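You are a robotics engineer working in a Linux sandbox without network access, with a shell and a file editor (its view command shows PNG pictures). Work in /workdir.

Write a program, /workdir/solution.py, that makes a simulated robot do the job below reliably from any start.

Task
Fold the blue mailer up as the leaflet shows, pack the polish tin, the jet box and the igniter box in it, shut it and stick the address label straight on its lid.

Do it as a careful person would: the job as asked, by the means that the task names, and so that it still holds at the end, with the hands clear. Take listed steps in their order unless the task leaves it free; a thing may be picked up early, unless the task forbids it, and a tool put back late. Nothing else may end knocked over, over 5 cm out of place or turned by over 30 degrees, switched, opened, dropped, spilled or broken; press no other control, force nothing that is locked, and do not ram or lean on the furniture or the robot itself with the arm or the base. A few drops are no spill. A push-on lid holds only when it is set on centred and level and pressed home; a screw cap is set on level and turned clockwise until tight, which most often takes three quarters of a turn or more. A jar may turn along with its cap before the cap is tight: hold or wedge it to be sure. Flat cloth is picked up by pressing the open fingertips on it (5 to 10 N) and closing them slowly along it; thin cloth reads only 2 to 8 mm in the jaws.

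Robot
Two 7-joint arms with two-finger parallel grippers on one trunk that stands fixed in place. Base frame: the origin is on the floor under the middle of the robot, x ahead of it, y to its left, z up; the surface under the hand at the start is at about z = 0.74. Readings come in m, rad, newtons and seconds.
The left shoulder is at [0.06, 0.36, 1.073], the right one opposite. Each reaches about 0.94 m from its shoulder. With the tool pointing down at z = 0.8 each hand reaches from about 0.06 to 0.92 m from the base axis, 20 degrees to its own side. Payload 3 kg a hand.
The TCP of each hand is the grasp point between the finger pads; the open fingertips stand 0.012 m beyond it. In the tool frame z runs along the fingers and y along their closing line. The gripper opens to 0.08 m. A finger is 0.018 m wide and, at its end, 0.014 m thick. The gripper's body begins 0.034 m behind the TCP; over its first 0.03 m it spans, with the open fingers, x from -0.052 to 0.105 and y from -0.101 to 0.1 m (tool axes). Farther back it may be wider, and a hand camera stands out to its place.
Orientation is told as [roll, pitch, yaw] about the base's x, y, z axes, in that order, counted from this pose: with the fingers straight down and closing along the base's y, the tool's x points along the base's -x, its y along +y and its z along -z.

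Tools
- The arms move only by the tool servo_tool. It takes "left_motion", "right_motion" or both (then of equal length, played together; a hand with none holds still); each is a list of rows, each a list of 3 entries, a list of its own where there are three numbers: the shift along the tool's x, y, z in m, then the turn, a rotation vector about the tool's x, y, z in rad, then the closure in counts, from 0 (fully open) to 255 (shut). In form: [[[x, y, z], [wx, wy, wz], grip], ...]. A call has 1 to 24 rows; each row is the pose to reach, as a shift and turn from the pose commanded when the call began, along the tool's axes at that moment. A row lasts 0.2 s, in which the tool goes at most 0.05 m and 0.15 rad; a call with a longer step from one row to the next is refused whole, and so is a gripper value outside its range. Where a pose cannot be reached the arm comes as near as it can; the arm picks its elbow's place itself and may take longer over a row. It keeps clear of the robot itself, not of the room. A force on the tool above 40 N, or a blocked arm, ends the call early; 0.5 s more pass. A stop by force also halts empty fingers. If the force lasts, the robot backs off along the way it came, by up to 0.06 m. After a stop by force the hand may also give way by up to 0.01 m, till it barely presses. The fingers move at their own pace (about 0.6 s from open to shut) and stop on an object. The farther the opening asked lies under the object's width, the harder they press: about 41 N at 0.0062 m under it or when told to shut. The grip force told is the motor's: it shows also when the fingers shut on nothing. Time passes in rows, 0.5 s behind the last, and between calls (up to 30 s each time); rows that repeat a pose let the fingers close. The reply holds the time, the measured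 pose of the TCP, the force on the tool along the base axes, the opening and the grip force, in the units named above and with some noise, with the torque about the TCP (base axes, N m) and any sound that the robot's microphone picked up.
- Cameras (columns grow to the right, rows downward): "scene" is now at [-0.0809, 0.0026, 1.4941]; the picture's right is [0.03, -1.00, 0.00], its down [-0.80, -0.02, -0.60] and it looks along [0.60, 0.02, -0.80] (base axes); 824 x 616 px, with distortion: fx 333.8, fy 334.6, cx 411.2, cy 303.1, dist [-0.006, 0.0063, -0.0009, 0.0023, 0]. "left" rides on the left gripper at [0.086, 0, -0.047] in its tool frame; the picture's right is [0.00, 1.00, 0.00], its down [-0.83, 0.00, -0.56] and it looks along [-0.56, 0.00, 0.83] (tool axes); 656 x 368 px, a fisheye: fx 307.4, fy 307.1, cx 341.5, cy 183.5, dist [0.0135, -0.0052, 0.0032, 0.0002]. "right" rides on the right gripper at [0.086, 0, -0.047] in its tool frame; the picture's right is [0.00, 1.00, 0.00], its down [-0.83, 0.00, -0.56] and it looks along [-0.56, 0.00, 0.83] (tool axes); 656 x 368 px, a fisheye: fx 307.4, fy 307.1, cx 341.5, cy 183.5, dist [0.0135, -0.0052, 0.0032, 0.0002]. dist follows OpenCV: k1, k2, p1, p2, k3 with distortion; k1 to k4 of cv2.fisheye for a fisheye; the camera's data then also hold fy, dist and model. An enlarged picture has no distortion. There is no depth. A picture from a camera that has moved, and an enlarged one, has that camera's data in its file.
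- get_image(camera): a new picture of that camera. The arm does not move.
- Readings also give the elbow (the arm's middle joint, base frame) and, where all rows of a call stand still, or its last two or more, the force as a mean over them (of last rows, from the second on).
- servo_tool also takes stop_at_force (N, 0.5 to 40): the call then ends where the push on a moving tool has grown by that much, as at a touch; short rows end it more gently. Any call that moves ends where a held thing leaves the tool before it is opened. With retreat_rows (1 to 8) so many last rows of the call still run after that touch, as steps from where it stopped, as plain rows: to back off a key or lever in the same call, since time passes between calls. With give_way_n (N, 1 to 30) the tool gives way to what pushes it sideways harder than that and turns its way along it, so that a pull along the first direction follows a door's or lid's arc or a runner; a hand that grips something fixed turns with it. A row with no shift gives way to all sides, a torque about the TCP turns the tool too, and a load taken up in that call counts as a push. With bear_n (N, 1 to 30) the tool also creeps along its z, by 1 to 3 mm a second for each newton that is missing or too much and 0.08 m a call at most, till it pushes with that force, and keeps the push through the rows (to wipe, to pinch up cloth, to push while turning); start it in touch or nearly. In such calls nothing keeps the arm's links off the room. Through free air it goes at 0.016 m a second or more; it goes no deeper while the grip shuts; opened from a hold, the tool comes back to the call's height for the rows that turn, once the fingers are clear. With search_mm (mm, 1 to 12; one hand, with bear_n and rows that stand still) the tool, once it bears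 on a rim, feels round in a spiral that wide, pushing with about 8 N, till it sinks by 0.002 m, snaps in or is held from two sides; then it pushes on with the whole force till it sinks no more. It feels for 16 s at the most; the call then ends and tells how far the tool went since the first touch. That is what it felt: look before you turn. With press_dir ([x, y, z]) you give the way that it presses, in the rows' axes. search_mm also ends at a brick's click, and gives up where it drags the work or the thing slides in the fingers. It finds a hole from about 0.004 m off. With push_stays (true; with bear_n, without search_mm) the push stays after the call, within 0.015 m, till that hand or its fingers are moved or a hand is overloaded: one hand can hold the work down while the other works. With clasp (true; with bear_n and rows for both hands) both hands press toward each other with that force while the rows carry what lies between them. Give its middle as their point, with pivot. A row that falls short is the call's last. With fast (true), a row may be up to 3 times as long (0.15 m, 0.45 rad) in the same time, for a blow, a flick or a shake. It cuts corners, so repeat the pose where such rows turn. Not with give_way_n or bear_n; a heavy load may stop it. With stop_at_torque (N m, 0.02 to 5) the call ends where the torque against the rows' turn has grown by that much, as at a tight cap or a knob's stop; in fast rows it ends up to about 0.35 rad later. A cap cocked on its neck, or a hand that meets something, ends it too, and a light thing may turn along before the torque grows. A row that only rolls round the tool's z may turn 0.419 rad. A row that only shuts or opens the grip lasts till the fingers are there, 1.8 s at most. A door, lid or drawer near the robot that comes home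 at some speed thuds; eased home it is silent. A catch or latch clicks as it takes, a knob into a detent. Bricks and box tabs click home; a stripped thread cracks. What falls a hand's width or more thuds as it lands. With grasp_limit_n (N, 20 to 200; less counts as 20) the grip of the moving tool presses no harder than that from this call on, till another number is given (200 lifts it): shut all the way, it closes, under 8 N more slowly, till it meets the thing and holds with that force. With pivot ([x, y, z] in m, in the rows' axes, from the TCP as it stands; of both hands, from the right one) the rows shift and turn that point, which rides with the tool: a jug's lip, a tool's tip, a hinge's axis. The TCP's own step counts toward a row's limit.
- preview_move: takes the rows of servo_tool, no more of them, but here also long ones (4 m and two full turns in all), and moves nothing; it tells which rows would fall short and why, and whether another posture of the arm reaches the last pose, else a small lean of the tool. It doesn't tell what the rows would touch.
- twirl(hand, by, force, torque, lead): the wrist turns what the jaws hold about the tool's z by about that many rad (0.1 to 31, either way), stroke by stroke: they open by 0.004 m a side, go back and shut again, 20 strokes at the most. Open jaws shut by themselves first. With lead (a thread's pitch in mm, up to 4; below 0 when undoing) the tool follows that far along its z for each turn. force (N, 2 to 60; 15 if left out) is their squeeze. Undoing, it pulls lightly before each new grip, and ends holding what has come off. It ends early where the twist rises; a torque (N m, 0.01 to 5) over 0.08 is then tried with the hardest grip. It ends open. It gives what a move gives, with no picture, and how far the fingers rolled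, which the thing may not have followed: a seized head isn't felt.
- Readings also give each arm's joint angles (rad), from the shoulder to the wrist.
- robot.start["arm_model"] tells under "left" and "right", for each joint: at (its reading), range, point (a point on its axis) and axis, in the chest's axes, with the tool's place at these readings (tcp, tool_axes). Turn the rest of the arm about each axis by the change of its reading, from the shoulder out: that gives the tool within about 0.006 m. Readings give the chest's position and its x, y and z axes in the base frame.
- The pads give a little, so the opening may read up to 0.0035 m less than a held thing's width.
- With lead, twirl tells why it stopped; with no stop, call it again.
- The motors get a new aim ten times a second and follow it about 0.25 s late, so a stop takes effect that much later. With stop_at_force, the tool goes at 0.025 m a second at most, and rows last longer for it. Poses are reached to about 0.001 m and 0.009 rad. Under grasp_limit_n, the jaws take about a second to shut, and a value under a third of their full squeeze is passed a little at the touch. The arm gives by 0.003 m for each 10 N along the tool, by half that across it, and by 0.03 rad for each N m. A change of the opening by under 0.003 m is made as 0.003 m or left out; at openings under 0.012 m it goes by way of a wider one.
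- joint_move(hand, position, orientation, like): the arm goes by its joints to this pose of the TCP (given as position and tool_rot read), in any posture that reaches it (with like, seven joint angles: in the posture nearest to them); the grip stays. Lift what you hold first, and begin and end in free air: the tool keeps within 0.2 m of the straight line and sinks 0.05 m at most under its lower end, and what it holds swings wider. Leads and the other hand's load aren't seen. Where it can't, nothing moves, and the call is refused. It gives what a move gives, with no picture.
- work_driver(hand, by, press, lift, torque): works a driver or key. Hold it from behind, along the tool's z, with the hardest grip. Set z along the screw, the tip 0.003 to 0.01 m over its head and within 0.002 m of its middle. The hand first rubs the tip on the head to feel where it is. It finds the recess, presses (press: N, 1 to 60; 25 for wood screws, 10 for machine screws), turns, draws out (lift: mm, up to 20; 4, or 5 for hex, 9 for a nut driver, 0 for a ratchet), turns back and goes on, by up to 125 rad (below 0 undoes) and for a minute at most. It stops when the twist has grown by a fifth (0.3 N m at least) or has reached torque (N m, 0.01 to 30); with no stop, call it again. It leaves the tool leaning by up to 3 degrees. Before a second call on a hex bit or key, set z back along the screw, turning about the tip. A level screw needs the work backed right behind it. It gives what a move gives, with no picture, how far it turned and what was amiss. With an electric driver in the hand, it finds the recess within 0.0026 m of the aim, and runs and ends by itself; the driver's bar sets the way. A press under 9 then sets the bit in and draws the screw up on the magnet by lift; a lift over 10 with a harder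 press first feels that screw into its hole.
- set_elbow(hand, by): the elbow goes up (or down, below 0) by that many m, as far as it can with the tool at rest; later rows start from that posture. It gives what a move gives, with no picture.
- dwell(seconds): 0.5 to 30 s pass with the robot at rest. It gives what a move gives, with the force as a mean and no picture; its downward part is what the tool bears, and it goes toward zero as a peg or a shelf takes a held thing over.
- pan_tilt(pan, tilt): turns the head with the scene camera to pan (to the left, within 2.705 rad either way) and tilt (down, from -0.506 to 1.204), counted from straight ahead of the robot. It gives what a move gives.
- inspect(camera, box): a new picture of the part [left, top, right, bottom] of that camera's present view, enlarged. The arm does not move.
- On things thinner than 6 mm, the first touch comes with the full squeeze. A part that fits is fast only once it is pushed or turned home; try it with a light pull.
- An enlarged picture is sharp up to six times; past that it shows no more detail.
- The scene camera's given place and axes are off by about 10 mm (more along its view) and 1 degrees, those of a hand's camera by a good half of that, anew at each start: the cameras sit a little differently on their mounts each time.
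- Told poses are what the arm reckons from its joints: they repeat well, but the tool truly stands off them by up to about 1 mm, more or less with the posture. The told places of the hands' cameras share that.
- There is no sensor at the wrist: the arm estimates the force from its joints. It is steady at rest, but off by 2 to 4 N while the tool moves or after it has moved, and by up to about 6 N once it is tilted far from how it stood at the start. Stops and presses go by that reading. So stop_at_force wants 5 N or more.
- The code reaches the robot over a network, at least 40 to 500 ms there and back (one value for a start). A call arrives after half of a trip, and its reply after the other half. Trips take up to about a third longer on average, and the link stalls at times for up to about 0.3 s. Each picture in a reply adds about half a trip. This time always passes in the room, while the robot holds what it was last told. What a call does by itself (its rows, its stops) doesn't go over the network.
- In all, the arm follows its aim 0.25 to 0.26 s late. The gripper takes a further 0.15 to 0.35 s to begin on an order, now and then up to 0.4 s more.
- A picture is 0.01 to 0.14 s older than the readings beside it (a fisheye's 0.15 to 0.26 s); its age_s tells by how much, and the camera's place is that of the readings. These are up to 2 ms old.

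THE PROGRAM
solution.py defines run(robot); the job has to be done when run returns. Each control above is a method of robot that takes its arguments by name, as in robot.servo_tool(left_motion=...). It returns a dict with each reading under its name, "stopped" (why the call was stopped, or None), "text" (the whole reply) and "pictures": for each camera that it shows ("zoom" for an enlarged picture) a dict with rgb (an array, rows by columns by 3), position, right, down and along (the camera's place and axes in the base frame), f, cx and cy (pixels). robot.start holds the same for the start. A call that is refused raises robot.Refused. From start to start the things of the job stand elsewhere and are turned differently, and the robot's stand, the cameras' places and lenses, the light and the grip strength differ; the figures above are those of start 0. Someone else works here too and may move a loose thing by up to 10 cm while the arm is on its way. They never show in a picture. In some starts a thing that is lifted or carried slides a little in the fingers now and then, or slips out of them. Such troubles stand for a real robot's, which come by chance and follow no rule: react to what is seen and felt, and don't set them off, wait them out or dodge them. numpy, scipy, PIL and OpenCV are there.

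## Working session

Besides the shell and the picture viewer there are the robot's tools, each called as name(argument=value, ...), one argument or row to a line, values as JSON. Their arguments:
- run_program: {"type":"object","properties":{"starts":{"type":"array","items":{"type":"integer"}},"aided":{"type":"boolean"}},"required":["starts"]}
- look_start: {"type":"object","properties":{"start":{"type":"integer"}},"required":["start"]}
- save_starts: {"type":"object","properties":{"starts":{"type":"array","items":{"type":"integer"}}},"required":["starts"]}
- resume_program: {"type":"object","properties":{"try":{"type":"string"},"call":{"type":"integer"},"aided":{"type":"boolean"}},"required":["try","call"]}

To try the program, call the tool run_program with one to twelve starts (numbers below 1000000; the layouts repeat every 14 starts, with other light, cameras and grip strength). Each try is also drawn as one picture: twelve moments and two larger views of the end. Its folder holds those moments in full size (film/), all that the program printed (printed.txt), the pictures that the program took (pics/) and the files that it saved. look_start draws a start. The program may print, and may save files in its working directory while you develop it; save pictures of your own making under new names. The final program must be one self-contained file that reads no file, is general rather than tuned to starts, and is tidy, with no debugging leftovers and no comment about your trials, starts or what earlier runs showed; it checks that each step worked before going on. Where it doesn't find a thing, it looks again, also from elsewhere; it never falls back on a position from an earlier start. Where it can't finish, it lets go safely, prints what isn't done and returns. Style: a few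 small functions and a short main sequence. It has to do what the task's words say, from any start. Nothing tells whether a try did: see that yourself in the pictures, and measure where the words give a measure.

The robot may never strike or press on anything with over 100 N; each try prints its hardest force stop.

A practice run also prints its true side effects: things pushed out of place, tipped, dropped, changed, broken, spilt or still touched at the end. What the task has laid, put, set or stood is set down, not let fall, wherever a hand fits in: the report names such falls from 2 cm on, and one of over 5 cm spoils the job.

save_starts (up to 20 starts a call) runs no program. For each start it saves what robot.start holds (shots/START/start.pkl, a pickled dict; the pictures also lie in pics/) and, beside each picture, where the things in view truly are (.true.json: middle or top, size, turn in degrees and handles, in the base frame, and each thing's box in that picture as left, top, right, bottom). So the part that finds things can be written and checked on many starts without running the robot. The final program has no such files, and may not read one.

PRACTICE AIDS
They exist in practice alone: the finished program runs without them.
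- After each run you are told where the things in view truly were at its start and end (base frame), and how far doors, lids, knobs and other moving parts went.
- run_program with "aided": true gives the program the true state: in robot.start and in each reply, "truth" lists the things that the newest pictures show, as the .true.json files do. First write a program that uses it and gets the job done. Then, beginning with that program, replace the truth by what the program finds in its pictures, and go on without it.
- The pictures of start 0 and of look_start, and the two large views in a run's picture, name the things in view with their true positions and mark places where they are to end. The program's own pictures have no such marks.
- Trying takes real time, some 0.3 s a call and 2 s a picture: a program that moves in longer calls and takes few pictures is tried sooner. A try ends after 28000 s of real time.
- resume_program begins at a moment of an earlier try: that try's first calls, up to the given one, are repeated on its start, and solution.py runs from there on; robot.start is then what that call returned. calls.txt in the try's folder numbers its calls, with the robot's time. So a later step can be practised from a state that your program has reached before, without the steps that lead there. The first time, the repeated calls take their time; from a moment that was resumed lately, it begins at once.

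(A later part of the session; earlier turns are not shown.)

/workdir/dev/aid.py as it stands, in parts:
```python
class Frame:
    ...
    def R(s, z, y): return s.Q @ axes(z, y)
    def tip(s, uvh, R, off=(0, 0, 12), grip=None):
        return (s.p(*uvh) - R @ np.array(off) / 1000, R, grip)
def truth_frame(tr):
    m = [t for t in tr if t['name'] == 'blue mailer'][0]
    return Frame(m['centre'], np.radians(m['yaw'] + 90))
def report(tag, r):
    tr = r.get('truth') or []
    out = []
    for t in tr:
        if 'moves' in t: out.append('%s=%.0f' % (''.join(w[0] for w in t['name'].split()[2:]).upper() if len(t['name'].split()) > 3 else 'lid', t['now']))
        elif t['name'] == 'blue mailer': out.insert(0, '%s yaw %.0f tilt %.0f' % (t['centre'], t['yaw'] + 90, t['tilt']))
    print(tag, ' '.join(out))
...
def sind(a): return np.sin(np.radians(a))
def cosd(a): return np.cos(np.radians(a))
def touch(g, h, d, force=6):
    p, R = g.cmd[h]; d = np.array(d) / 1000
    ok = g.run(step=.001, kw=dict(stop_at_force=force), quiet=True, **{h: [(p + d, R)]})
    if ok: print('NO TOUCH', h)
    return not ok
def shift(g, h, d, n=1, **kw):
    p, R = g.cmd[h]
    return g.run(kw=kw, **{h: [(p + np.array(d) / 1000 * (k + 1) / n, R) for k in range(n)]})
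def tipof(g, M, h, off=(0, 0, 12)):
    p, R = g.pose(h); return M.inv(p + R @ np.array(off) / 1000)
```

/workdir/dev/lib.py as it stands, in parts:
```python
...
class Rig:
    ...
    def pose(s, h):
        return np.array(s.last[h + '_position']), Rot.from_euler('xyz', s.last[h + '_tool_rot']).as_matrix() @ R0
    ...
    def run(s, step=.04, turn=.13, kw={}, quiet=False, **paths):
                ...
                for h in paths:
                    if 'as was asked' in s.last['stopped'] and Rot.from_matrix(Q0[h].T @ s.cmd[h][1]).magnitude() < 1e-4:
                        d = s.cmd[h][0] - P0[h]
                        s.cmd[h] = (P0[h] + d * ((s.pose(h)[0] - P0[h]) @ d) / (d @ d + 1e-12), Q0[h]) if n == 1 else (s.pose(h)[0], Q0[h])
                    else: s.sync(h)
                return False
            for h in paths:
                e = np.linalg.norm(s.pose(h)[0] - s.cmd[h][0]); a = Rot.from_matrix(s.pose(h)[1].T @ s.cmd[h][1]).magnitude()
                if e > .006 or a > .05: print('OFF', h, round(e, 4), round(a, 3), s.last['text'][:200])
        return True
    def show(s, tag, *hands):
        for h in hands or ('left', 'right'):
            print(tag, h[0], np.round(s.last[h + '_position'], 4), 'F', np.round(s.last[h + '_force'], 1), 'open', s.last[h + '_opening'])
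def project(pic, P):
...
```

run_program(
  starts=[0],
  aided=true,
)

```text
start 0: the program ran to its end; ended at 18 s after 12 calls; force stops 0; side effects: kit box is still touched; picture: runs/008_start0/film.png
truly, at the start (base frame, m): blue mailer middle [0.424, 0.026, 0.741], turned -85.0 degrees; polish tin middle [0.383, 0.353, 0.757], turned -48.0 degrees; blue mailer inside top [0.428, 0.027, 0.743], turned -85.0 degrees; jet box middle [0.42, 0.427, 0.757], turned 4.0 degrees; igniter box middle [0.484, 0.385, 0.757], turned -91.0 degrees; address label middle [0.516, -0.352, 0.815], turned -70.0 degrees; spares board middle [0.492, 0.386, 0.744], turned -87.0 degrees; blue mailer back wall middle [0.517, 0.034, 0.741], turned to -0.0 degrees (shut 90.0, open 0.0); blue mailer right back ear middle [0.526, -0.088, 0.741], turned to 0.0 degrees (shut 90.0, open 0.0); blue mailer right outer wall middle [0.435, -0.103, 0.741], turned to 0.0 degrees (shut 90.0, open 0.0); blue mailer right wall top middle [0.438, -0.138, 0.741], turned to 0.0 degrees (shut 90.0, open 0.0); blue mailer right lid wing middle [0.618, -0.069, 0.741], turned to 0.0 degrees (shut 90.0, open 0.0); blue mailer lid middle [0.608, 0.041, 0.741], turned to -0.0 degrees (shut 90.0, open 0.0); blue mailer right inner wall middle [0.44, -0.172, 0.741], turned to 0.0 degrees (shut 90.0, open 0.0); blue mailer front wall middle [0.332, 0.019, 0.741], turned to 0.0 degrees (shut 90.0, open 0.0); blue mailer right front ear middle [0.343, -0.103, 0.741], turned to -0.0 degrees (shut 90.0, open 0.0)
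truly, at the end (base frame, m): blue mailer middle [0.427, 0.028, 0.741], turned -84.0 degrees; polish tin middle [0.383, 0.353, 0.757], turned -48.0 degrees; blue mailer inside top [0.431, 0.028, 0.743], turned -84.0 degrees; jet box middle [0.42, 0.427, 0.757], turned 4.0 degrees; igniter box middle [0.484, 0.385, 0.757], turned -91.0 degrees; address label middle [0.516, -0.352, 0.815], turned -70.0 degrees; blue mailer left outer wall middle [0.414, 0.157, 0.742], turned to 0.0 degrees (shut 90.0, open 0.0); blue mailer front wall middle [0.335, 0.018, 0.742], turned to 0.1 degrees (shut 90.0, open 0.0); blue mailer left wall top middle [0.41, 0.192, 0.742], turned to -0.0 degrees (shut 90.0, open 0.0); blue mailer right front ear middle [0.349, -0.104, 0.742], turned to 0.0 degrees (shut 90.0, open 0.0); blue mailer left front ear middle [0.323, 0.14, 0.742], turned to 0.0 degrees (shut 90.0, open 0.0); blue mailer left back ear middle [0.506, 0.159, 0.742], turned to 0.0 degrees (shut 90.0, open 0.0); blue mailer left inner wall middle [0.406, 0.226, 0.742], turned to -0.0 degrees (shut 90.0, open 0.0); blue mailer right outer wall middle [0.441, -0.102, 0.742], turned to 0.0 degrees (shut 90.0, open 0.0); blue mailer back wall middle [0.52, 0.037, 0.741], turned to -0.0 degrees (shut 90.0, open 0.0); blue mailer right wall top middle [0.444, -0.136, 0.742], turned to 0.0 degrees (shut 90.0, open 0.0)
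truly, parts that move: blue mailer back wall turns from 90 (shut) to 0 (open) degrees: -0 at the start, -0 to -0 on the way, -0 at the end; blue mailer right back ear turns from 90 (shut) to 0 (open) degrees: 0 at the start, 0 to 0 on the way, 0 at the end; blue mailer right outer wall turns from 90 (shut) to 0 (open) degrees: 0 at the start, 0 to 0 on the way, 0 at the end; blue mailer right wall top turns from 90 (shut) to 0 (open) degrees: 0 at the start, 0 to 0 on the way, 0 at the end; blue mailer right lid wing turns from 90 (shut) to 0 (open) degrees: 0 at the start, 0 to 0 on the way, 0 at the end; blue mailer lid turns from 90 (shut) to 0 (open) degrees: -0 at the start, -0 to -0 on the way, -0 at the end; blue mailer right inner wall turns from 90 (shut) to 0 (open) degrees: 0 at the start, 0 to 0 on the way, 0 at the end; blue mailer front wall turns from 90 (shut) to 0 (open) degrees: 0 at the start, 0 to 0.1 on the way, 0.1 at the end
[-0.2 80.   7.9]
press l [0.4163 0.1117 0.7579] F [-3.6 -1.  17.9] open 0.08
[-0.2 80.   7.5]
[-132.7  -40.6    1.2]
-126 r [ 0.3404 -0.022   0.7561] F [-1.2 -0.8  0.9] open 0.08
[-126.5  -40.6    1.3]
-124 r [ 0.342  -0.0218  0.7562] F [-0.6 -0.7  0.7] open 0.08
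[-124.9  -40.5    1.4]
-123 r [ 0.3432 -0.0217  0.7563] F [-1.3 -0.3  0.2] open 0.08
[-123.7  -40.5    1.5]
-122 r [ 0.3439 -0.0219  0.7562] F [-1.5  0.   0.3] open 0.08
[-123.   -40.8    1.4]
-121 r [ 0.3452 -0.0217  0.7564] F [-1.4 -0.6 -0.3] open 0.08
[-121.7  -40.7    1.6]
20 r [ 0.3511 -0.0211  0.7762] F [-0.1  0.3 -1.5] open 0.08
20 [0.427, 0.028, 0.741] yaw 6 tilt 0 LOW=0 FW=0 LWT=-0 RFE=0 LFE=0 LBE=0 LIW=-0 ROW=0 BW=-0 RWT=0
```

```bash
cd /workdir; python3 - <<'E'
s=open('dev/lib.py').read()
s=s.replace("""'open', s.last[h + '_opening'])""","""'M', s.last[h + '_moment'], 'open', s.last[h + '_opening'], 'rot err', Rot.from_matrix(s.cmd[h][1].T @ s.pose(h)[1]).as_rotvec().round(3))""")
open('dev/lib.py','w').write(s)
E
cat > dev/e2.py <<'E'
def run(robot):
    g = Rig(robot); M = truth_frame(robot.start['truth'])
    RL = M.R([0, -sind(30), -cosd(30)], [-1, 0, 0])
    RR = M.R([sind(4), 0, -cosd(4)], [-1, 0, 0]); off = (0, 40, 12)
    g.run(left=[M.tip((0, 120, 200), RL, grip=0)], right=[M.tip((-135, -60, 200), RR, off, 0)])
    g.run(left=[M.tip((0, 80, 14), RL)], right=[M.tip((-132, -40, 8), RR, off, 0)]); g.show('', 'left')
    touch(g, 'left', (0, 0, -15)); print(tipof(g, M, 'left')); g.show('', 'left')
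    shift(g, 'left', (0, 0, -4), 4); g.show('press', 'left')
    shift(g, 'left', (0, 0, -4), 4); g.show('press', 'left')
    touch(g, 'right', (0, 0, -15))
    t = tipof(g, M, 'right', off); print(t)
    h = t[2] + .2
    report(20, robot.get_image(camera='left'))
    for u in (-126, -123, -120, -117):
        g.run(step=.002, right=[M.tip((u, -40, h), RR, off)]); g.show(u); print(tipof(g, M, 'right', off))
    report(20, robot.get_image(camera='left'))
    r = 54
    g.run(right=[M.tip((-61.5 - (r - b / 10) * cosd(b), -40, h + r * sind(b)), RR, off) for b in (5, 10, 20)]); g.show(20, 'right')
    report(20, robot.get_image(camera='left'))
E
./mk dev/aid.py dev/e2.py
```

```text
(no output)
```

run_program(
  starts=[0],
  aided=true,
)

```text
start 0: the program ran to its end; ended at 18 s after 14 calls; force stops 0; side effects: kit box is still touched; picture: runs/009_start0/film.png
truly, at the start (base frame, m): blue mailer middle [0.424, 0.026, 0.741], turned -85.0 degrees; polish tin middle [0.383, 0.353, 0.757], turned -48.0 degrees; blue mailer inside top [0.428, 0.027, 0.743], turned -85.0 degrees; jet box middle [0.42, 0.427, 0.757], turned 4.0 degrees; igniter box middle [0.484, 0.385, 0.757], turned -91.0 degrees; address label middle [0.516, -0.352, 0.815], turned -70.0 degrees; spares board middle [0.492, 0.386, 0.744], turned -87.0 degrees; blue mailer back wall middle [0.517, 0.034, 0.741], turned to -0.0 degrees (shut 90.0, open 0.0); blue mailer right back ear middle [0.526, -0.088, 0.741], turned to 0.0 degrees (shut 90.0, open 0.0); blue mailer right outer wall middle [0.435, -0.103, 0.741], turned to 0.0 degrees (shut 90.0, open 0.0); blue mailer right wall top middle [0.438, -0.138, 0.741], turned to 0.0 degrees (shut 90.0, open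 0.0); blue mailer right lid wing middle [0.618, -0.069, 0.741], turned to 0.0 degrees (shut 90.0, open 0.0); blue mailer lid middle [0.608, 0.041, 0.741], turned to -0.0 degrees (shut 90.0, open 0.0); blue mailer right inner wall middle [0.44, -0.172, 0.741], turned to 0.0 degrees (shut 90.0, open 0.0); blue mailer front wall middle [0.332, 0.019, 0.741], turned to 0.0 degrees (shut 90.0, open 0.0); blue mailer right front ear middle [0.343, -0.103, 0.741], turned to -0.0 degrees (shut 90.0, open 0.0)
truly, at the end (base frame, m): blue mailer middle [0.43, 0.03, 0.741], turned -82.0 degrees; polish tin middle [0.383, 0.353, 0.757], turned -48.0 degrees; blue mailer inside top [0.434, 0.03, 0.743], turned -82.0 degrees; jet box middle [0.42, 0.427, 0.757], turned 4.0 degrees; igniter box middle [0.484, 0.385, 0.757], turned -91.0 degrees; address label middle [0.516, -0.352, 0.815], turned -70.0 degrees; blue mailer left outer wall middle [0.412, 0.158, 0.742], turned to 0.0 degrees (shut 90.0, open 0.0); blue mailer front wall middle [0.338, 0.017, 0.742], turned to 0.2 degrees (shut 90.0, open 0.0); blue mailer right front ear middle [0.356, -0.104, 0.742], turned to 0.0 degrees (shut 90.0, open 0.0); blue mailer left front ear middle [0.322, 0.139, 0.742], turned to 0.0 degrees (shut 90.0, open 0.0); blue mailer left back ear middle [0.504, 0.163, 0.742], turned to 0.0 degrees (shut 90.0, open 0.0); blue mailer left inner wall middle [0.403, 0.227, 0.742], turned to -0.0 degrees (shut 90.0, open 0.0); blue mailer right outer wall middle [0.448, -0.099, 0.742], turned to 0.0 degrees (shut 90.0, open 0.0); blue mailer back wall middle [0.522, 0.042, 0.741], turned to -0.0 degrees (shut 90.0, open 0.0); blue mailer right wall top middle [0.452, -0.134, 0.742], turned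 to -0.0 degrees (shut 90.0, open 0.0); blue mailer right inner wall middle [0.457, -0.168, 0.742], turned to -0.0 degrees (shut 90.0, open 0.0)
truly, parts that move: blue mailer back wall turns from 90 (shut) to 0 (open) degrees: -0 at the start, -0 to -0 on the way, -0 at the end; blue mailer right back ear turns from 90 (shut) to 0 (open) degrees: 0 at the start, 0 to 0 on the way, 0 at the end; blue mailer right outer wall turns from 90 (shut) to 0 (open) degrees: 0 at the start, 0 to 0 on the way, 0 at the end; blue mailer right wall top turns from 90 (shut) to 0 (open) degrees: 0 at the start, 0 to 0 on the way, -0 at the end; blue mailer right lid wing turns from 90 (shut) to 0 (open) degrees: 0 at the start, 0 to 0 on the way, 0 at the end; blue mailer lid turns from 90 (shut) to 0 (open) degrees: -0 at the start, -0 to -0 on the way, -0 at the end; blue mailer right inner wall turns from 90 (shut) to 0 (open) degrees: 0 at the start, 0 to 0 on the way, -0 at the end; blue mailer front wall turns from 90 (shut) to 0 (open) degrees: 0 at the start, 0 to 0.2 on the way, 0.2 at the end
 l [0.4163 0.1121 0.7641] F [-0.2 -1.5 -0.3] M [0.09, 0.09, -0.1] open 0.08 rot err [0.001 0.001 0.003]
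[-0.2 80.   7.9]
 l [0.4163 0.1117 0.7583] F [-0.9 -1.5 -0.3] M [-0.02, 0.01, -0.04] open 0.08 rot err [0.001 0.002 0.002]
press l [0.4163 0.1117 0.758 ] F [-2.8 -1.  11.9] M [-0.01, 0.15, -0.04] open 0.08 rot err [0.001 0.002 0.002]
OFF left 0.0075 0.004 t: 9.8
left_position: [0.4163, 0.1117, 0.7578]
left_tool_rot: [-0.002, 0.527, 1.656]
left_force: [-4.7, -0.8, 24.3]
left_moment: [0.01, 0.26, -0.04]
left_opening: 0.08
left_grip_force: 0.0
left_joint 
press l [0.4163 0.1117 0.7578] F [-4.7 -0.8 24.3] M [0.01, 0.26, -0.04] open 0.08 rot err [0.001 0.003 0.002]
[-132.5  -40.3    1.4]
20 [0.424, 0.026, 0.741] yaw 5 tilt 0 FW=0 LOW=0 LWT=-0 RFE=-0 LFE=0 LBE=0 LIW=-0 BW=-0 ROW=0 RWT=-0
-126 l [0.4162 0.1119 0.7582] F [-1.  -1.2  0.1] M [-0.05, 0.15, -0.26] open 0.08 rot err [-0.001  0.001  0.001]
-126 r [ 0.3401 -0.0219  0.7562] F [-1.2 -0.5  0.2] M [0.15, -0.37, 0.1] open 0.08 rot err [ 0.    -0.002 -0.002]
[-126.8  -40.5    1.4]
-123 l [0.4163 0.1118 0.7582] F [-0.9 -1.3  0.2] M [-0.04, 0.12, -0.27] open 0.08 rot err [-0.001  0.001  0.001]
-123 r [ 0.3437 -0.0215  0.7565] F [-1.9 -0.8 -0.2] M [0.15, -0.31, 0.07] open 0.08 rot err [ 0.    -0.002 -0.002]
[-123.2  -40.4    1.7]
-120 l [0.4164 0.1119 0.7582] F [-0.2 -1.2  0.5] M [-0.03, 0.15, -0.29] open 0.08 rot err [-0.001  0.001  0.001]
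-120 r [ 0.3461 -0.0214  0.7565] F [-2.1 -0.3  0. ] M [0.1, -0.27, 0.05] open 0.08 rot err [ 0.    -0.002 -0.002]
[-120.8  -40.5    1.7]
-117 l [0.4163 0.1119 0.7582] F [-0.5 -0.8  0.8] M [-0.03, 0.16, -0.29] open 0.08 rot err [0.    0.001 0.001]
-117 r [ 0.3493 -0.0217  0.7564] F [-2.3 -0.2 -0.2] M [0.05, -0.31, 0.03] open 0.08 rot err [ 0.    -0.002 -0.002]
[-117.6  -41.1    1.6]
20 [0.429, 0.029, 0.741] yaw 7 tilt 0 FW=0 LOW=0 LWT=-0 RFE=0 LFE=0 LBE=0 LIW=-0 ROW=0 BW=-0 RWT=-0
20 r [ 0.3559 -0.0206  0.7745] F [-0.4 -0.5 -0.3] M [0.0, -0.22, -0.06] open 0.08 rot err [ 0.    -0.002 -0.002]
20 [0.43, 0.03, 0.741] yaw 8 tilt 0 LOW=0 FW=0 LWT=-0 RFE=0 LFE=0 LBE=0 LIW=-0 ROW=0 BW=-0 RWT=-0
```

```bash
cd /workdir; ./pr | head -12; ./mont last 'pics/*left.png' 2 800 1
```

```text
 l [0.4163 0.1121 0.7641] F [-0.2 -1.5 -0.3] M [0.09, 0.09, -0.1] open 0.08 rot err [0.001 0.001 0.003]
[-0.2 80.   7.9]
 l [0.4163 0.1117 0.7583] F [-0.9 -1.5 -0.3] M [-0.02, 0.01, -0.04] open 0.08 rot err [0.001 0.002 0.002]
press l [0.4163 0.1117 0.758 ] F [-2.8 -1.  11.9] M [-0.01, 0.15, -0.04] open 0.08 rot err [0.001 0.002 0.002]
OFF left 0.0075 0.004 t: 9.8
left_position: [0.4163, 0.1117, 0.7578]
left_tool_rot: [-0.002, 0.527, 1.656]
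left_force: [-4.7, -0.8, 24.3]
left_moment: [0.01, 0.26, -0.04]
left_opening: 0.08
left_grip_force: 0.0
left_joint 
runs/009_start0 3 (1600, 896)
```

View /workdir/a.png

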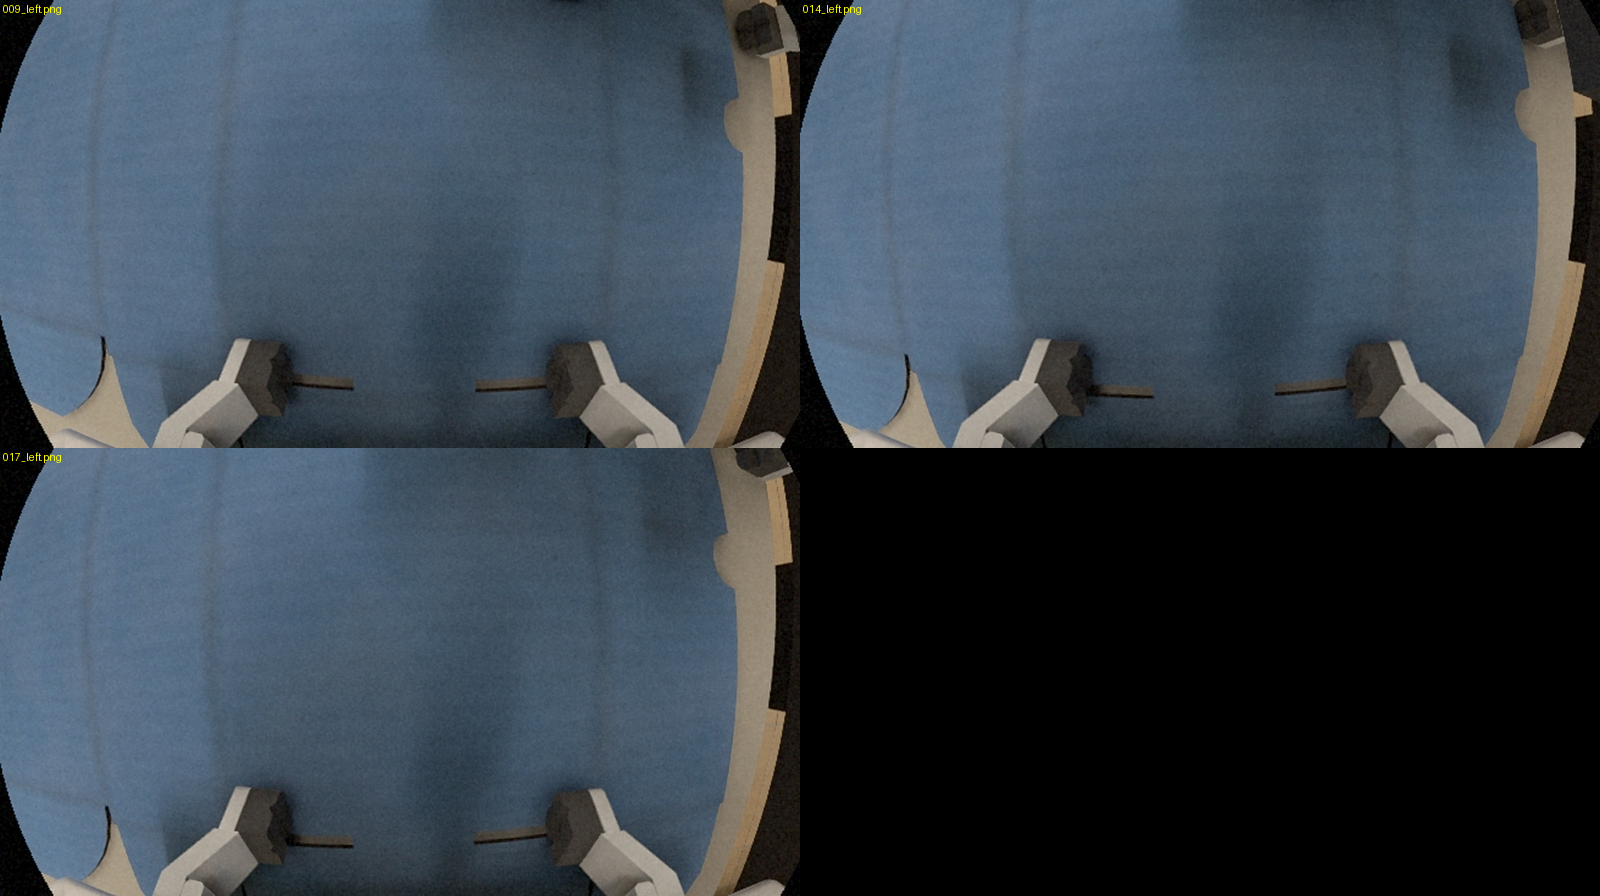

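```bash
cd /workdir; python3 - <<'E'
s=open('dev/lib.py').read()
s=s.replace("s.last['text'][:200])","s.last['text'].split('head pan')[-1][20:200])").replace("if e > .006 or a > .05","if e > .009 or a > .05")
open('dev/lib.py','w').write(s)
E
cat > dev/e2.py <<'E'
def run(robot):
    g = Rig(robot); M = truth_frame(robot.start['truth'])
    RL = M.R([0, -sind(30), -cosd(30)], [-1, 0, 0])
    RR = M.R([sind(4), 0, -cosd(4)], [-1, 0, 0]); off = (0, 40, 12)
    g.run(left=[M.tip((0, 120, 200), RL, grip=0)], right=[M.tip((-135, -60, 200), RR, off, 0)])
    g.run(left=[M.tip((0, 80, 14), RL)], right=[M.tip((-132, -40, 8), RR, off, 0)])
    touch(g, 'left', (0, 0, -15))
    touch(g, 'right', (0, 0, -15))
    shift(g, 'left', (0, 0, -6), 4); g.show('press', 'left')
    t = tipof(g, M, 'right', off); print(t)
    h = t[2] + .2
    for u in (-126, -124, -123, -122, -121):
        g.run(step=.002, right=[M.tip((u, -40, h), RR, off)]); g.show(u); print(tipof(g, M, 'right', off))
    r = 59
    g.run(right=[M.tip((-61.5 - (r - b / 20) * cosd(b), -40, h + r * sind(b)), RR, off) for b in (2, 5, 10, 20)]); g.show(20, 'right')
    report(20, robot.get_image(camera='left'))
E
./mk dev/aid.py dev/e2.py
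```

```text
(no output)
```

run_program(
  starts=[0],
  aided=true,
)

```text
start 0: the program ran to its end; ended at 17 s after 12 calls; force stops 0; side effects: kit box is still touched; picture: runs/010_start0/film.png
truly, at the start (base frame, m): blue mailer middle [0.424, 0.026, 0.741], turned -85.0 degrees; polish tin middle [0.383, 0.353, 0.757], turned -48.0 degrees; blue mailer inside top [0.428, 0.027, 0.743], turned -85.0 degrees; jet box middle [0.42, 0.427, 0.757], turned 4.0 degrees; igniter box middle [0.484, 0.385, 0.757], turned -91.0 degrees; address label middle [0.516, -0.352, 0.815], turned -70.0 degrees; spares board middle [0.492, 0.386, 0.744], turned -87.0 degrees; blue mailer back wall middle [0.517, 0.034, 0.741], turned to -0.0 degrees (shut 90.0, open 0.0); blue mailer right back ear middle [0.526, -0.088, 0.741], turned to 0.0 degrees (shut 90.0, open 0.0); blue mailer right outer wall middle [0.435, -0.103, 0.741], turned to 0.0 degrees (shut 90.0, open 0.0); blue mailer right wall top middle [0.438, -0.138, 0.741], turned to 0.0 degrees (shut 90.0, open 0.0); blue mailer right lid wing middle [0.618, -0.069, 0.741], turned to 0.0 degrees (shut 90.0, open 0.0); blue mailer lid middle [0.608, 0.041, 0.741], turned to -0.0 degrees (shut 90.0, open 0.0); blue mailer right inner wall middle [0.44, -0.172, 0.741], turned to 0.0 degrees (shut 90.0, open 0.0); blue mailer front wall middle [0.332, 0.019, 0.741], turned to 0.0 degrees (shut 90.0, open 0.0); blue mailer right front ear middle [0.343, -0.103, 0.741], turned to -0.0 degrees (shut 90.0, open 0.0)
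truly, at the end (base frame, m): blue mailer middle [0.426, 0.027, 0.741], turned -85.0 degrees; polish tin middle [0.383, 0.353, 0.757], turned -48.0 degrees; blue mailer inside top [0.43, 0.027, 0.743], turned -85.0 degrees; jet box middle [0.42, 0.427, 0.757], turned 4.0 degrees; igniter box middle [0.484, 0.385, 0.757], turned -91.0 degrees; address label middle [0.516, -0.352, 0.815], turned -70.0 degrees; blue mailer left outer wall middle [0.415, 0.156, 0.742], turned to 0.2 degrees (shut 90.0, open 0.0); blue mailer front wall middle [0.334, 0.018, 0.742], turned to 0.3 degrees (shut 90.0, open 0.0); blue mailer left wall top middle [0.411, 0.191, 0.742], turned to -0.0 degrees (shut 90.0, open 0.0); blue mailer right front ear middle [0.346, -0.103, 0.742], turned to -0.0 degrees (shut 90.0, open 0.0); blue mailer left front ear middle [0.324, 0.14, 0.742], turned to 0.0 degrees (shut 90.0, open 0.0); blue mailer left back ear middle [0.507, 0.157, 0.742], turned to 0.2 degrees (shut 90.0, open 0.0); blue mailer left inner wall middle [0.408, 0.225, 0.742], turned to -0.0 degrees (shut 90.0, open 0.0); blue mailer right outer wall middle [0.438, -0.103, 0.742], turned to 0.0 degrees (shut 90.0, open 0.0); blue mailer back wall middle [0.519, 0.035, 0.741], turned to 0.0 degrees (shut 90.0, open 0.0); blue mailer right wall top middle [0.441, -0.137, 0.742], turned to -0.0 degrees (shut 90.0, open 0.0)
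truly, parts that move: blue mailer back wall turns from 90 (shut) to 0 (open) degrees: -0 at the start, -0 to -0 on the way, 0 at the end; blue mailer right back ear turns from 90 (shut) to 0 (open) degrees: 0 at the start, 0 to 0 on the way, 0 at the end; blue mailer right outer wall turns from 90 (shut) to 0 (open) degrees: 0 at the start, 0 to 0 on the way, 0 at the end; blue mailer right wall top turns from 90 (shut) to 0 (open) degrees: 0 at the start, 0 to 0 on the way, -0 at the end; blue mailer right lid wing turns from 90 (shut) to 0 (open) degrees: 0 at the start, 0 to 0 on the way, 0 at the end; blue mailer lid turns from 90 (shut) to 0 (open) degrees: -0 at the start, -0 to -0 on the way, -0 at the end; blue mailer right inner wall turns from 90 (shut) to 0 (open) degrees: 0 at the start, 0 to 0 on the way, 0 at the end; blue mailer front wall turns from 90 (shut) to 0 (open) degrees: 0 at the start, 0 to 0.3 on the way, 0.3 at the end
press l [0.4166 0.1121 0.7579] F [-4.1 -1.  17.4] M [0.06, 0.0, -0.05] open 0.0798 rot err [-0.    -0.004  0.   ]
[-132.3  -41.     1.4]
-126 l [0.4167 0.1121 0.7579] F [-4.1 -1.2 17.5] M [0.04, -0.02, -0.03] open 0.0798 rot err [-0.    -0.004  0.   ]
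-126 r [ 0.3407 -0.0216  0.7567] F [-1.7 -0.8 -0.2] M [0.11, -0.37, 0.0] open 0.08 rot err [ 0.002  0.002 -0.004]
[-126.2  -40.3    1.9]
-124 l [0.4167 0.1121 0.7579] F [-4.4 -0.9 17.8] M [0.04, -0.03, -0.06] open 0.08 rot err [-0.    -0.004  0.   ]
-124 r [ 0.3426 -0.0214  0.7569] F [-1.1  0.   0.3] M [0.12, -0.31, 0.04] open 0.08 rot err [ 0.002  0.002 -0.004]
[-124.3  -40.3    2.1]
-123 l [0.4167 0.1121 0.7579] F [-4.1 -0.9 17.7] M [0.04, 0.0, -0.04] open 0.08 rot err [-0.    -0.004  0.   ]
-123 r [ 0.3429 -0.0216  0.7559] F [-2.8  0.2 -0.4] M [0.11, -0.23, -0.01] open 0.08 rot err [-0.002  0.002 -0.004]
[-124.   -40.5    1.2]
-122 l [0.4168 0.1121 0.7579] F [-3.5 -1.3 17. ] M [0.05, 0.01, 0.02] open 0.08 rot err [ 0.001 -0.004 -0.002]
-122 r [ 0.3434 -0.0218  0.7558] F [-4.8 -0.7  0.6] M [0.07, -0.16, 0.03] open 0.08 rot err [-0.002  0.004 -0.004]
[-123.6  -40.8    1.1]
-121 l [0.4168 0.1121 0.7579] F [-3.5 -1.1 17. ] M [0.04, 0.0, 0.01] open 0.08 rot err [ 0.001 -0.004 -0.002]
-121 r [ 0.3435 -0.0217  0.756 ] F [-5.5 -2.7  1.7] M [0.03, -0.11, 0.1] open 0.08 rot err [-0.004  0.004 -0.005]
[-123.5  -40.8    1.4]
20 r [ 0.3505 -0.0206  0.7765] F [ 0.7  0.5 -1.3] M [-0.05, -0.15, -0.01] open 0.08 rot err [ 0.001  0.002 -0.003]
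20 [0.426, 0.027, 0.741] yaw 5 tilt 0 LOW=0 FW=0 LWT=-0 RFE=-0 LFE=0 LBE=0 LIW=-0 ROW=0 BW=0 RWT=-0
```

```bash
cd /workdir; python3 - <<'E'
s=open('dev/lib.py').read()
s=s.replace("""'M', s.last[h + '_moment'], 'open', s.last[h + '_opening'], 'rot err', Rot.from_matrix(s.cmd[h][1].T @ s.pose(h)[1]).as_rotvec().round(3))""","""'err', np.round((s.pose(h)[0] - s.cmd[h][0]) * 1000, 1))""").replace("np.round(s.last[h + '_position'], 4), 'F'","'F'").replace("if e > .009","if e > .012")
open('dev/lib.py','w').write(s)
E
cat > dev/e2.py <<'E'
def run(robot):
    g = Rig(robot); M = truth_frame(robot.start['truth'])
    RL = M.R([0, -sind(35), -cosd(35)], [-1, 0, 0])
    RR = M.R([sind(15), 0, -cosd(15)], [-1, 0, 0]); off = (0, 40, 12)
    g.run(left=[M.tip((0, 120, 200), RL, grip=0)], right=[M.tip((-135, -60, 200), RR, off, 0)])
    g.run(left=[M.tip((0, 70, 14), RL)], right=[M.tip((-132, -35, 10), RR, off, 0)])
    touch(g, 'left', (0, 0, -15))
    touch(g, 'right', (0, 0, -15))
    shift(g, 'left', (0, 0, -10), 6); g.show('press', 'left')
    t = tipof(g, M, 'right', off); print(t)
    h = t[2] + .2
    for u in (-124, -122, -120, -118):
        g.run(step=.002, right=[M.tip((u, -35, h), RR, off)]); g.show(u, 'right')
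    for dz in (1, 2, 3, 4, 6, 9):
        g.run(step=.002, right=[M.tip((u, -35, h + dz), RR, off)]); g.show(dz, 'right')
    report(20, robot.get_image(camera='left'))
E
./mk dev/aid.py dev/e2.py
```

```text
(no output)
```

run_program(
  starts=[0],
  aided=true,
)

```text
start 0: the program ran to its end; ended at 20 s after 16 calls; force stops 0; side effects: kit box is still touched; picture: runs/011_start0/film.png
truly, at the start (base frame, m): blue mailer middle [0.424, 0.026, 0.741], turned -85.0 degrees; polish tin middle [0.383, 0.353, 0.757], turned -48.0 degrees; blue mailer inside top [0.428, 0.027, 0.743], turned -85.0 degrees; jet box middle [0.42, 0.427, 0.757], turned 4.0 degrees; igniter box middle [0.484, 0.385, 0.757], turned -91.0 degrees; address label middle [0.516, -0.352, 0.815], turned -70.0 degrees; spares board middle [0.492, 0.386, 0.744], turned -87.0 degrees; blue mailer back wall middle [0.517, 0.034, 0.741], turned to -0.0 degrees (shut 90.0, open 0.0); blue mailer right back ear middle [0.526, -0.088, 0.741], turned to 0.0 degrees (shut 90.0, open 0.0); blue mailer right outer wall middle [0.435, -0.103, 0.741], turned to 0.0 degrees (shut 90.0, open 0.0); blue mailer right wall top middle [0.438, -0.138, 0.741], turned to 0.0 degrees (shut 90.0, open 0.0); blue mailer right lid wing middle [0.618, -0.069, 0.741], turned to 0.0 degrees (shut 90.0, open 0.0); blue mailer lid middle [0.608, 0.041, 0.741], turned to -0.0 degrees (shut 90.0, open 0.0); blue mailer right inner wall middle [0.44, -0.172, 0.741], turned to 0.0 degrees (shut 90.0, open 0.0); blue mailer front wall middle [0.332, 0.019, 0.741], turned to 0.0 degrees (shut 90.0, open 0.0); blue mailer right front ear middle [0.343, -0.103, 0.741], turned to -0.0 degrees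 (shut 90.0, open 0.0)
truly, at the end (base frame, m): blue mailer middle [0.425, 0.026, 0.741], turned -85.0 degrees; polish tin middle [0.383, 0.353, 0.757], turned -48.0 degrees; blue mailer inside top [0.429, 0.027, 0.743], turned -85.0 degrees; jet box middle [0.42, 0.427, 0.757], turned 4.0 degrees; igniter box middle [0.484, 0.385, 0.757], turned -91.0 degrees; address label middle [0.516, -0.352, 0.815], turned -70.0 degrees; blue mailer front wall middle [0.332, 0.019, 0.741], turned to 0.0 degrees (shut 90.0, open 0.0); blue mailer left outer wall middle [0.414, 0.156, 0.741], turned to 0.0 degrees (shut 90.0, open 0.0); blue mailer left wall top middle [0.411, 0.191, 0.742], turned to -0.0 degrees (shut 90.0, open 0.0); blue mailer right front ear middle [0.343, -0.103, 0.742], turned to -0.0 degrees (shut 90.0, open 0.0); blue mailer left front ear middle [0.323, 0.141, 0.742], turned to 0.0 degrees (shut 90.0, open 0.0); blue mailer left back ear middle [0.506, 0.156, 0.741], turned to 0.0 degrees (shut 90.0, open 0.0); blue mailer back wall middle [0.517, 0.034, 0.741], turned to 0.0 degrees (shut 90.0, open 0.0); blue mailer left inner wall middle [0.409, 0.225, 0.742], turned to -0.0 degrees (shut 90.0, open 0.0); blue mailer right outer wall middle [0.435, -0.103, 0.741], turned to -0.0 degrees (shut 90.0, open 0.0); blue mailer right wall top middle [0.438, -0.138, 0.742], turned to -0.0 degrees (shut 90.0, open 0.0)
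truly, parts that move: blue mailer back wall turns from 90 (shut) to 0 (open) degrees: -0 at the start, -0 to -0 on the way, 0 at the end; blue mailer right back ear turns from 90 (shut) to 0 (open) degrees: 0 at the start, 0 to 0 on the way, 0 at the end; blue mailer right outer wall turns from 90 (shut) to 0 (open) degrees: 0 at the start, 0 to 0 on the way, -0 at the end; blue mailer right wall top turns from 90 (shut) to 0 (open) degrees: 0 at the start, 0 to 0 on the way, -0 at the end; blue mailer right lid wing turns from 90 (shut) to 0 (open) degrees: 0 at the start, 0 to 0 on the way, 0 at the end; blue mailer lid turns from 90 (shut) to 0 (open) degrees: -0 at the start, -0 to -0 on the way, -0 at the end; blue mailer right inner wall turns from 90 (shut) to 0 (open) degrees: 0 at the start, 0 to 0 on the way, 0 at the end; blue mailer front wall turns from 90 (shut) to 0 (open) degrees: 0 at the start, 0 to 0 on the way, 0 at the end
press l F [-6.1 -1.1 27.1] err [-0.2  0.4  9.6]
[-132.8  -35.9    4.1]
-124 r F [-0.9 -1.5  0.1] err [-0.2 -0.8  0.1]
-122 r F [-0.9 -1.1 -0.7] err [-0.5 -0.9  0.3]
-120 r F [-0.5 -0.6 -1.1] err [-0.6 -1.   0.6]
-118 r F [-3.1 -1.   0.6] err [-0.6 -1.   0.2]
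1 r F [-0.6 -0.2 -1.3] err [ 0.  -1.2  0.1]
2 r F [ 0.2 -0.4 -1.6] err [-0.1 -1.2  0.5]
3 r F [ 0.2 -0.3 -0.9] err [-0.5 -0.3  0.5]
4 r F [-0.7 -0.2 -1.3] err [ 0.4 -0.5  0.7]
6 r F [ 0.3 -0.2 -1.6] err [-0.2 -0.6 -0.1]
9 r F [ 0.8 -1.2 -0.8] err [-0.5 -0.5  0.7]
20 [0.425, 0.026, 0.741] yaw 5 tilt 0 FW=0 LOW=0 LWT=-0 RFE=-0 LFE=0 LBE=0 BW=0 LIW=-0 ROW=-0 RWT=-0
```

```bash
cd /workdir; cat > dev/e2.py <<'E'
def run(robot):
    g = Rig(robot); M = truth_frame(robot.start['truth'])
    RL = M.R([0, -sind(35), -cosd(35)], [-1, 0, 0])
    RR = M.R([0, 0, -1], [0, 1, 0]); off = (-9, 0, 12)
    g.run(left=[M.tip((0, 120, 200), RL, grip=0)], right=[M.tip((-135, -60, 200), RR, off, 255)])
    g.run(left=[M.tip((8, 70, 14), RL)], right=[M.tip((-130, -35, 8), RR, off)])
    touch(g, 'left', (0, 0, -15))
    touch(g, 'right', (0, 0, -15))
    shift(g, 'left', (0, 0, -10), 6); g.show('press', 'left')
    t = tipof(g, M, 'right', off); print(t)
    h = t[2]
    for u in (-124, -122, -120):
        g.run(step=.002, right=[M.tip((u, -35, h), RR, off)]); g.show(u, 'right')
    for dz in (1, 2, 3, 4, 6, 9):
        g.run(step=.002, right=[M.tip((u, -35, h + dz), RR, off)]); g.show(dz, 'right')
    report(20, robot.get_image(camera='left'))
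E
./mk dev/aid.py dev/e2.py
```

```text
(no output)
```

run_program(
  starts=[0],
  aided=true,
)

```text
start 0: the program ran to its end; ended at 20 s after 15 calls; force stops 0; side effects: kit box is still touched; picture: runs/012_start0/film.png
truly, at the start (base frame, m): blue mailer middle [0.424, 0.026, 0.741], turned -85.0 degrees; polish tin middle [0.383, 0.353, 0.757], turned -48.0 degrees; blue mailer inside top [0.428, 0.027, 0.743], turned -85.0 degrees; jet box middle [0.42, 0.427, 0.757], turned 4.0 degrees; igniter box middle [0.484, 0.385, 0.757], turned -91.0 degrees; address label middle [0.516, -0.352, 0.815], turned -70.0 degrees; spares board middle [0.492, 0.386, 0.744], turned -87.0 degrees; blue mailer back wall middle [0.517, 0.034, 0.741], turned to -0.0 degrees (shut 90.0, open 0.0); blue mailer right back ear middle [0.526, -0.088, 0.741], turned to 0.0 degrees (shut 90.0, open 0.0); blue mailer right outer wall middle [0.435, -0.103, 0.741], turned to 0.0 degrees (shut 90.0, open 0.0); blue mailer right wall top middle [0.438, -0.138, 0.741], turned to 0.0 degrees (shut 90.0, open 0.0); blue mailer right lid wing middle [0.618, -0.069, 0.741], turned to 0.0 degrees (shut 90.0, open 0.0); blue mailer lid middle [0.608, 0.041, 0.741], turned to -0.0 degrees (shut 90.0, open 0.0); blue mailer right inner wall middle [0.44, -0.172, 0.741], turned to 0.0 degrees (shut 90.0, open 0.0); blue mailer front wall middle [0.332, 0.019, 0.741], turned to 0.0 degrees (shut 90.0, open 0.0); blue mailer right front ear middle [0.343, -0.103, 0.741], turned to -0.0 degrees (shut 90.0, open 0.0)
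truly, at the end (base frame, m): blue mailer middle [0.426, 0.026, 0.741], turned -85.0 degrees; polish tin middle [0.383, 0.353, 0.757], turned -48.0 degrees; blue mailer inside top [0.43, 0.027, 0.743], turned -85.0 degrees; jet box middle [0.42, 0.427, 0.757], turned 4.0 degrees; igniter box middle [0.484, 0.385, 0.757], turned -91.0 degrees; address label middle [0.516, -0.352, 0.815], turned -70.0 degrees; blue mailer left outer wall middle [0.414, 0.156, 0.741], turned to 0.0 degrees (shut 90.0, open 0.0); blue mailer front wall middle [0.333, 0.018, 0.742], turned to 1.1 degrees (shut 90.0, open 0.0); blue mailer left wall top middle [0.411, 0.191, 0.742], turned to -0.0 degrees (shut 90.0, open 0.0); blue mailer right front ear middle [0.345, -0.103, 0.742], turned to -0.0 degrees (shut 90.0, open 0.0); blue mailer left back ear middle [0.506, 0.156, 0.741], turned to 0.0 degrees (shut 90.0, open 0.0); blue mailer left front ear middle [0.324, 0.14, 0.742], turned to 0.0 degrees (shut 90.0, open 0.0); blue mailer back wall middle [0.518, 0.034, 0.741], turned to 0.0 degrees (shut 90.0, open 0.0); blue mailer left inner wall middle [0.409, 0.225, 0.742], turned to -0.0 degrees (shut 90.0, open 0.0); blue mailer right outer wall middle [0.437, -0.103, 0.741], turned to -0.0 degrees (shut 90.0, open 0.0); blue mailer left lid wing middle [0.601, 0.152, 0.742], turned to 0.0 degrees (shut 90.0, open 0.0)
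truly, parts that move: blue mailer back wall turns from 90 (shut) to 0 (open) degrees: -0 at the start, -0 to -0 on the way, 0 at the end; blue mailer right back ear turns from 90 (shut) to 0 (open) degrees: 0 at the start, 0 to 0 on the way, 0 at the end; blue mailer right outer wall turns from 90 (shut) to 0 (open) degrees: 0 at the start, 0 to 0 on the way, -0 at the end; blue mailer right wall top turns from 90 (shut) to 0 (open) degrees: 0 at the start, 0 to 0 on the way, 0 at the end; blue mailer right lid wing turns from 90 (shut) to 0 (open) degrees: 0 at the start, 0 to 0 on the way, 0 at the end; blue mailer lid turns from 90 (shut) to 0 (open) degrees: -0 at the start, -0 to -0 on the way, -0 at the end; blue mailer right inner wall turns from 90 (shut) to 0 (open) degrees: 0 at the start, 0 to 0 on the way, 0 at the end; blue mailer front wall turns from 90 (shut) to 0 (open) degrees: 0 at the start, 0 to 1.9 on the way, 1.1 at the end
press l F [-6.1 -1.2 26.4] err [0.2 0.3 9.5]
[-130.2  -36.     0.6]
-124 r F [-0.5 -1.4  2.5] err [-0.5 -0.5 -0.1]
-122 r F [-3.7 -0.7  1.4] err [-1.5 -0.8  0.1]
-120 r F [-6.9 -0.8  2.1] err [-3.2 -1.1  0.1]
1 r F [-6.7 -0.3  0.4] err [-2.7 -1.4 -0.5]
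2 r F [-7.5 -1.9 -0.1] err [-2.5 -1.4 -1.5]
3 r F [-6.2 -1.  -1. ] err [-2.5 -1.6 -1.3]
4 r F [-5.  -0.8 -0.8] err [-2.2 -1.5 -0.9]
6 r F [ 0.1 -0.5  0.1] err [-0.7 -0.4  0.3]
9 r F [ 0.9  0.2 -1. ] err [-0.8 -0.4 -0.1]
20 [0.426, 0.026, 0.741] yaw 5 tilt 0 LOW=0 FW=1 LWT=-0 RFE=-0 LBE=0 LFE=0 BW=0 LIW=-0 ROW=-0 LLW=0
```

```bash
cd /workdir; cat > dev/e2.py <<'E'
def run(robot):
    g = Rig(robot); M = truth_frame(robot.start['truth'])
    RL = M.R([0, -sind(35), -cosd(35)], [-1, 0, 0])
    RR = M.R([0, 0, -1], [0, 1, 0]); off = (-9, 0, 12)
    g.run(left=[M.tip((0, 120, 200), RL, grip=0)], right=[M.tip((-135, -60, 200), RR, off, 255)])
    g.run(left=[M.tip((8, 70, 14), RL)], right=[M.tip((-130, -35, 8), RR, off)])
    touch(g, 'left', (0, 0, -15))
    touch(g, 'right', (0, 0, -15))
    shift(g, 'left', (0, 0, -10), 6); g.show('press', 'left')
    t = tipof(g, M, 'right', off); print(t)
    h = t[2]
    g.run(step=.002, right=[M.tip((-119, -35, h), RR, off)]); g.show(0, 'right')
    r = 57
    g.run(right=[M.tip((-61.5 - (r - b / 20) * cosd(b), -35, h + r * sind(b)), RR, off) for b in (5, 12, 20)]); g.show(20, 'right')
    report(20, robot.get_image(camera='left'))
E
./mk dev/aid.py dev/e2.py
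```

```text
(no output)
```

run_program(
  starts=[0],
  aided=true,
)

```text
start 0: the program ran to its end; ended at 15 s after 8 calls; force stops 0; side effects: kit box is still touched; picture: runs/013_start0/film.png
truly, at the start (base frame, m): blue mailer middle [0.424, 0.026, 0.741], turned -85.0 degrees; polish tin middle [0.383, 0.353, 0.757], turned -48.0 degrees; blue mailer inside top [0.428, 0.027, 0.743], turned -85.0 degrees; jet box middle [0.42, 0.427, 0.757], turned 4.0 degrees; igniter box middle [0.484, 0.385, 0.757], turned -91.0 degrees; address label middle [0.516, -0.352, 0.815], turned -70.0 degrees; spares board middle [0.492, 0.386, 0.744], turned -87.0 degrees; blue mailer back wall middle [0.517, 0.034, 0.741], turned to -0.0 degrees (shut 90.0, open 0.0); blue mailer right back ear middle [0.526, -0.088, 0.741], turned to 0.0 degrees (shut 90.0, open 0.0); blue mailer right outer wall middle [0.435, -0.103, 0.741], turned to 0.0 degrees (shut 90.0, open 0.0); blue mailer right wall top middle [0.438, -0.138, 0.741], turned to 0.0 degrees (shut 90.0, open 0.0); blue mailer right lid wing middle [0.618, -0.069, 0.741], turned to 0.0 degrees (shut 90.0, open 0.0); blue mailer lid middle [0.608, 0.041, 0.741], turned to -0.0 degrees (shut 90.0, open 0.0); blue mailer right inner wall middle [0.44, -0.172, 0.741], turned to 0.0 degrees (shut 90.0, open 0.0); blue mailer front wall middle [0.332, 0.019, 0.741], turned to 0.0 degrees (shut 90.0, open 0.0); blue mailer right front ear middle [0.343, -0.103, 0.741], turned to -0.0 degrees (shut 90.0, open 0.0)
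truly, at the end (base frame, m): blue mailer middle [0.426, 0.027, 0.741], turned -85.0 degrees; polish tin middle [0.383, 0.353, 0.757], turned -48.0 degrees; blue mailer inside top [0.43, 0.027, 0.743], turned -85.0 degrees; jet box middle [0.42, 0.427, 0.757], turned 4.0 degrees; igniter box middle [0.484, 0.385, 0.757], turned -91.0 degrees; address label middle [0.516, -0.352, 0.815], turned -70.0 degrees; blue mailer left outer wall middle [0.415, 0.156, 0.741], turned to 0.0 degrees (shut 90.0, open 0.0); blue mailer front wall middle [0.334, 0.018, 0.742], turned to 1.1 degrees (shut 90.0, open 0.0); blue mailer left wall top middle [0.412, 0.191, 0.742], turned to -0.0 degrees (shut 90.0, open 0.0); blue mailer left back ear middle [0.507, 0.157, 0.741], turned to 0.0 degrees (shut 90.0, open 0.0); blue mailer right front ear middle [0.346, -0.104, 0.742], turned to 0.0 degrees (shut 90.0, open 0.0); blue mailer left front ear middle [0.324, 0.14, 0.742], turned to 0.0 degrees (shut 90.0, open 0.0); blue mailer back wall middle [0.519, 0.035, 0.741], turned to 0.0 degrees (shut 90.0, open 0.0); blue mailer left inner wall middle [0.408, 0.225, 0.742], turned to -0.0 degrees (shut 90.0, open 0.0); blue mailer right outer wall middle [0.438, -0.103, 0.742], turned to 0.0 degrees (shut 90.0, open 0.0); blue mailer left lid wing middle [0.601, 0.153, 0.742], turned to 0.0 degrees (shut 90.0, open 0.0)
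truly, parts that move: blue mailer back wall turns from 90 (shut) to 0 (open) degrees: -0 at the start, -0 to -0 on the way, 0 at the end; blue mailer right back ear turns from 90 (shut) to 0 (open) degrees: 0 at the start, 0 to 0 on the way, 0 at the end; blue mailer right outer wall turns from 90 (shut) to 0 (open) degrees: 0 at the start, 0 to 0 on the way, 0 at the end; blue mailer right wall top turns from 90 (shut) to 0 (open) degrees: 0 at the start, 0 to 0 on the way, 0 at the end; blue mailer right lid wing turns from 90 (shut) to 0 (open) degrees: 0 at the start, 0 to 0 on the way, 0 at the end; blue mailer lid turns from 90 (shut) to 0 (open) degrees: -0 at the start, -0 to -0 on the way, -0 at the end; blue mailer right inner wall turns from 90 (shut) to 0 (open) degrees: 0 at the start, 0 to 0 on the way, 0 at the end; blue mailer front wall turns from 90 (shut) to 0 (open) degrees: 0 at the start, 0 to 1.1 on the way, 1.1 at the end
press l F [-5.9 -1.2 26.2] err [0.2 0.4 9.5]
[-130.2  -35.8    0.6]
0 r F [-9.9 -3.4  3.4] err [-3.7 -1.5 -0.2]
20 r F [-1.  -0.6 -0.1] err [-0.3 -0.7  0. ]
20 [0.426, 0.027, 0.741] yaw 5 tilt 0 LOW=0 FW=1 LWT=-0 LBE=0 RFE=0 LFE=0 BW=0 LIW=-0 ROW=0 LLW=0
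```

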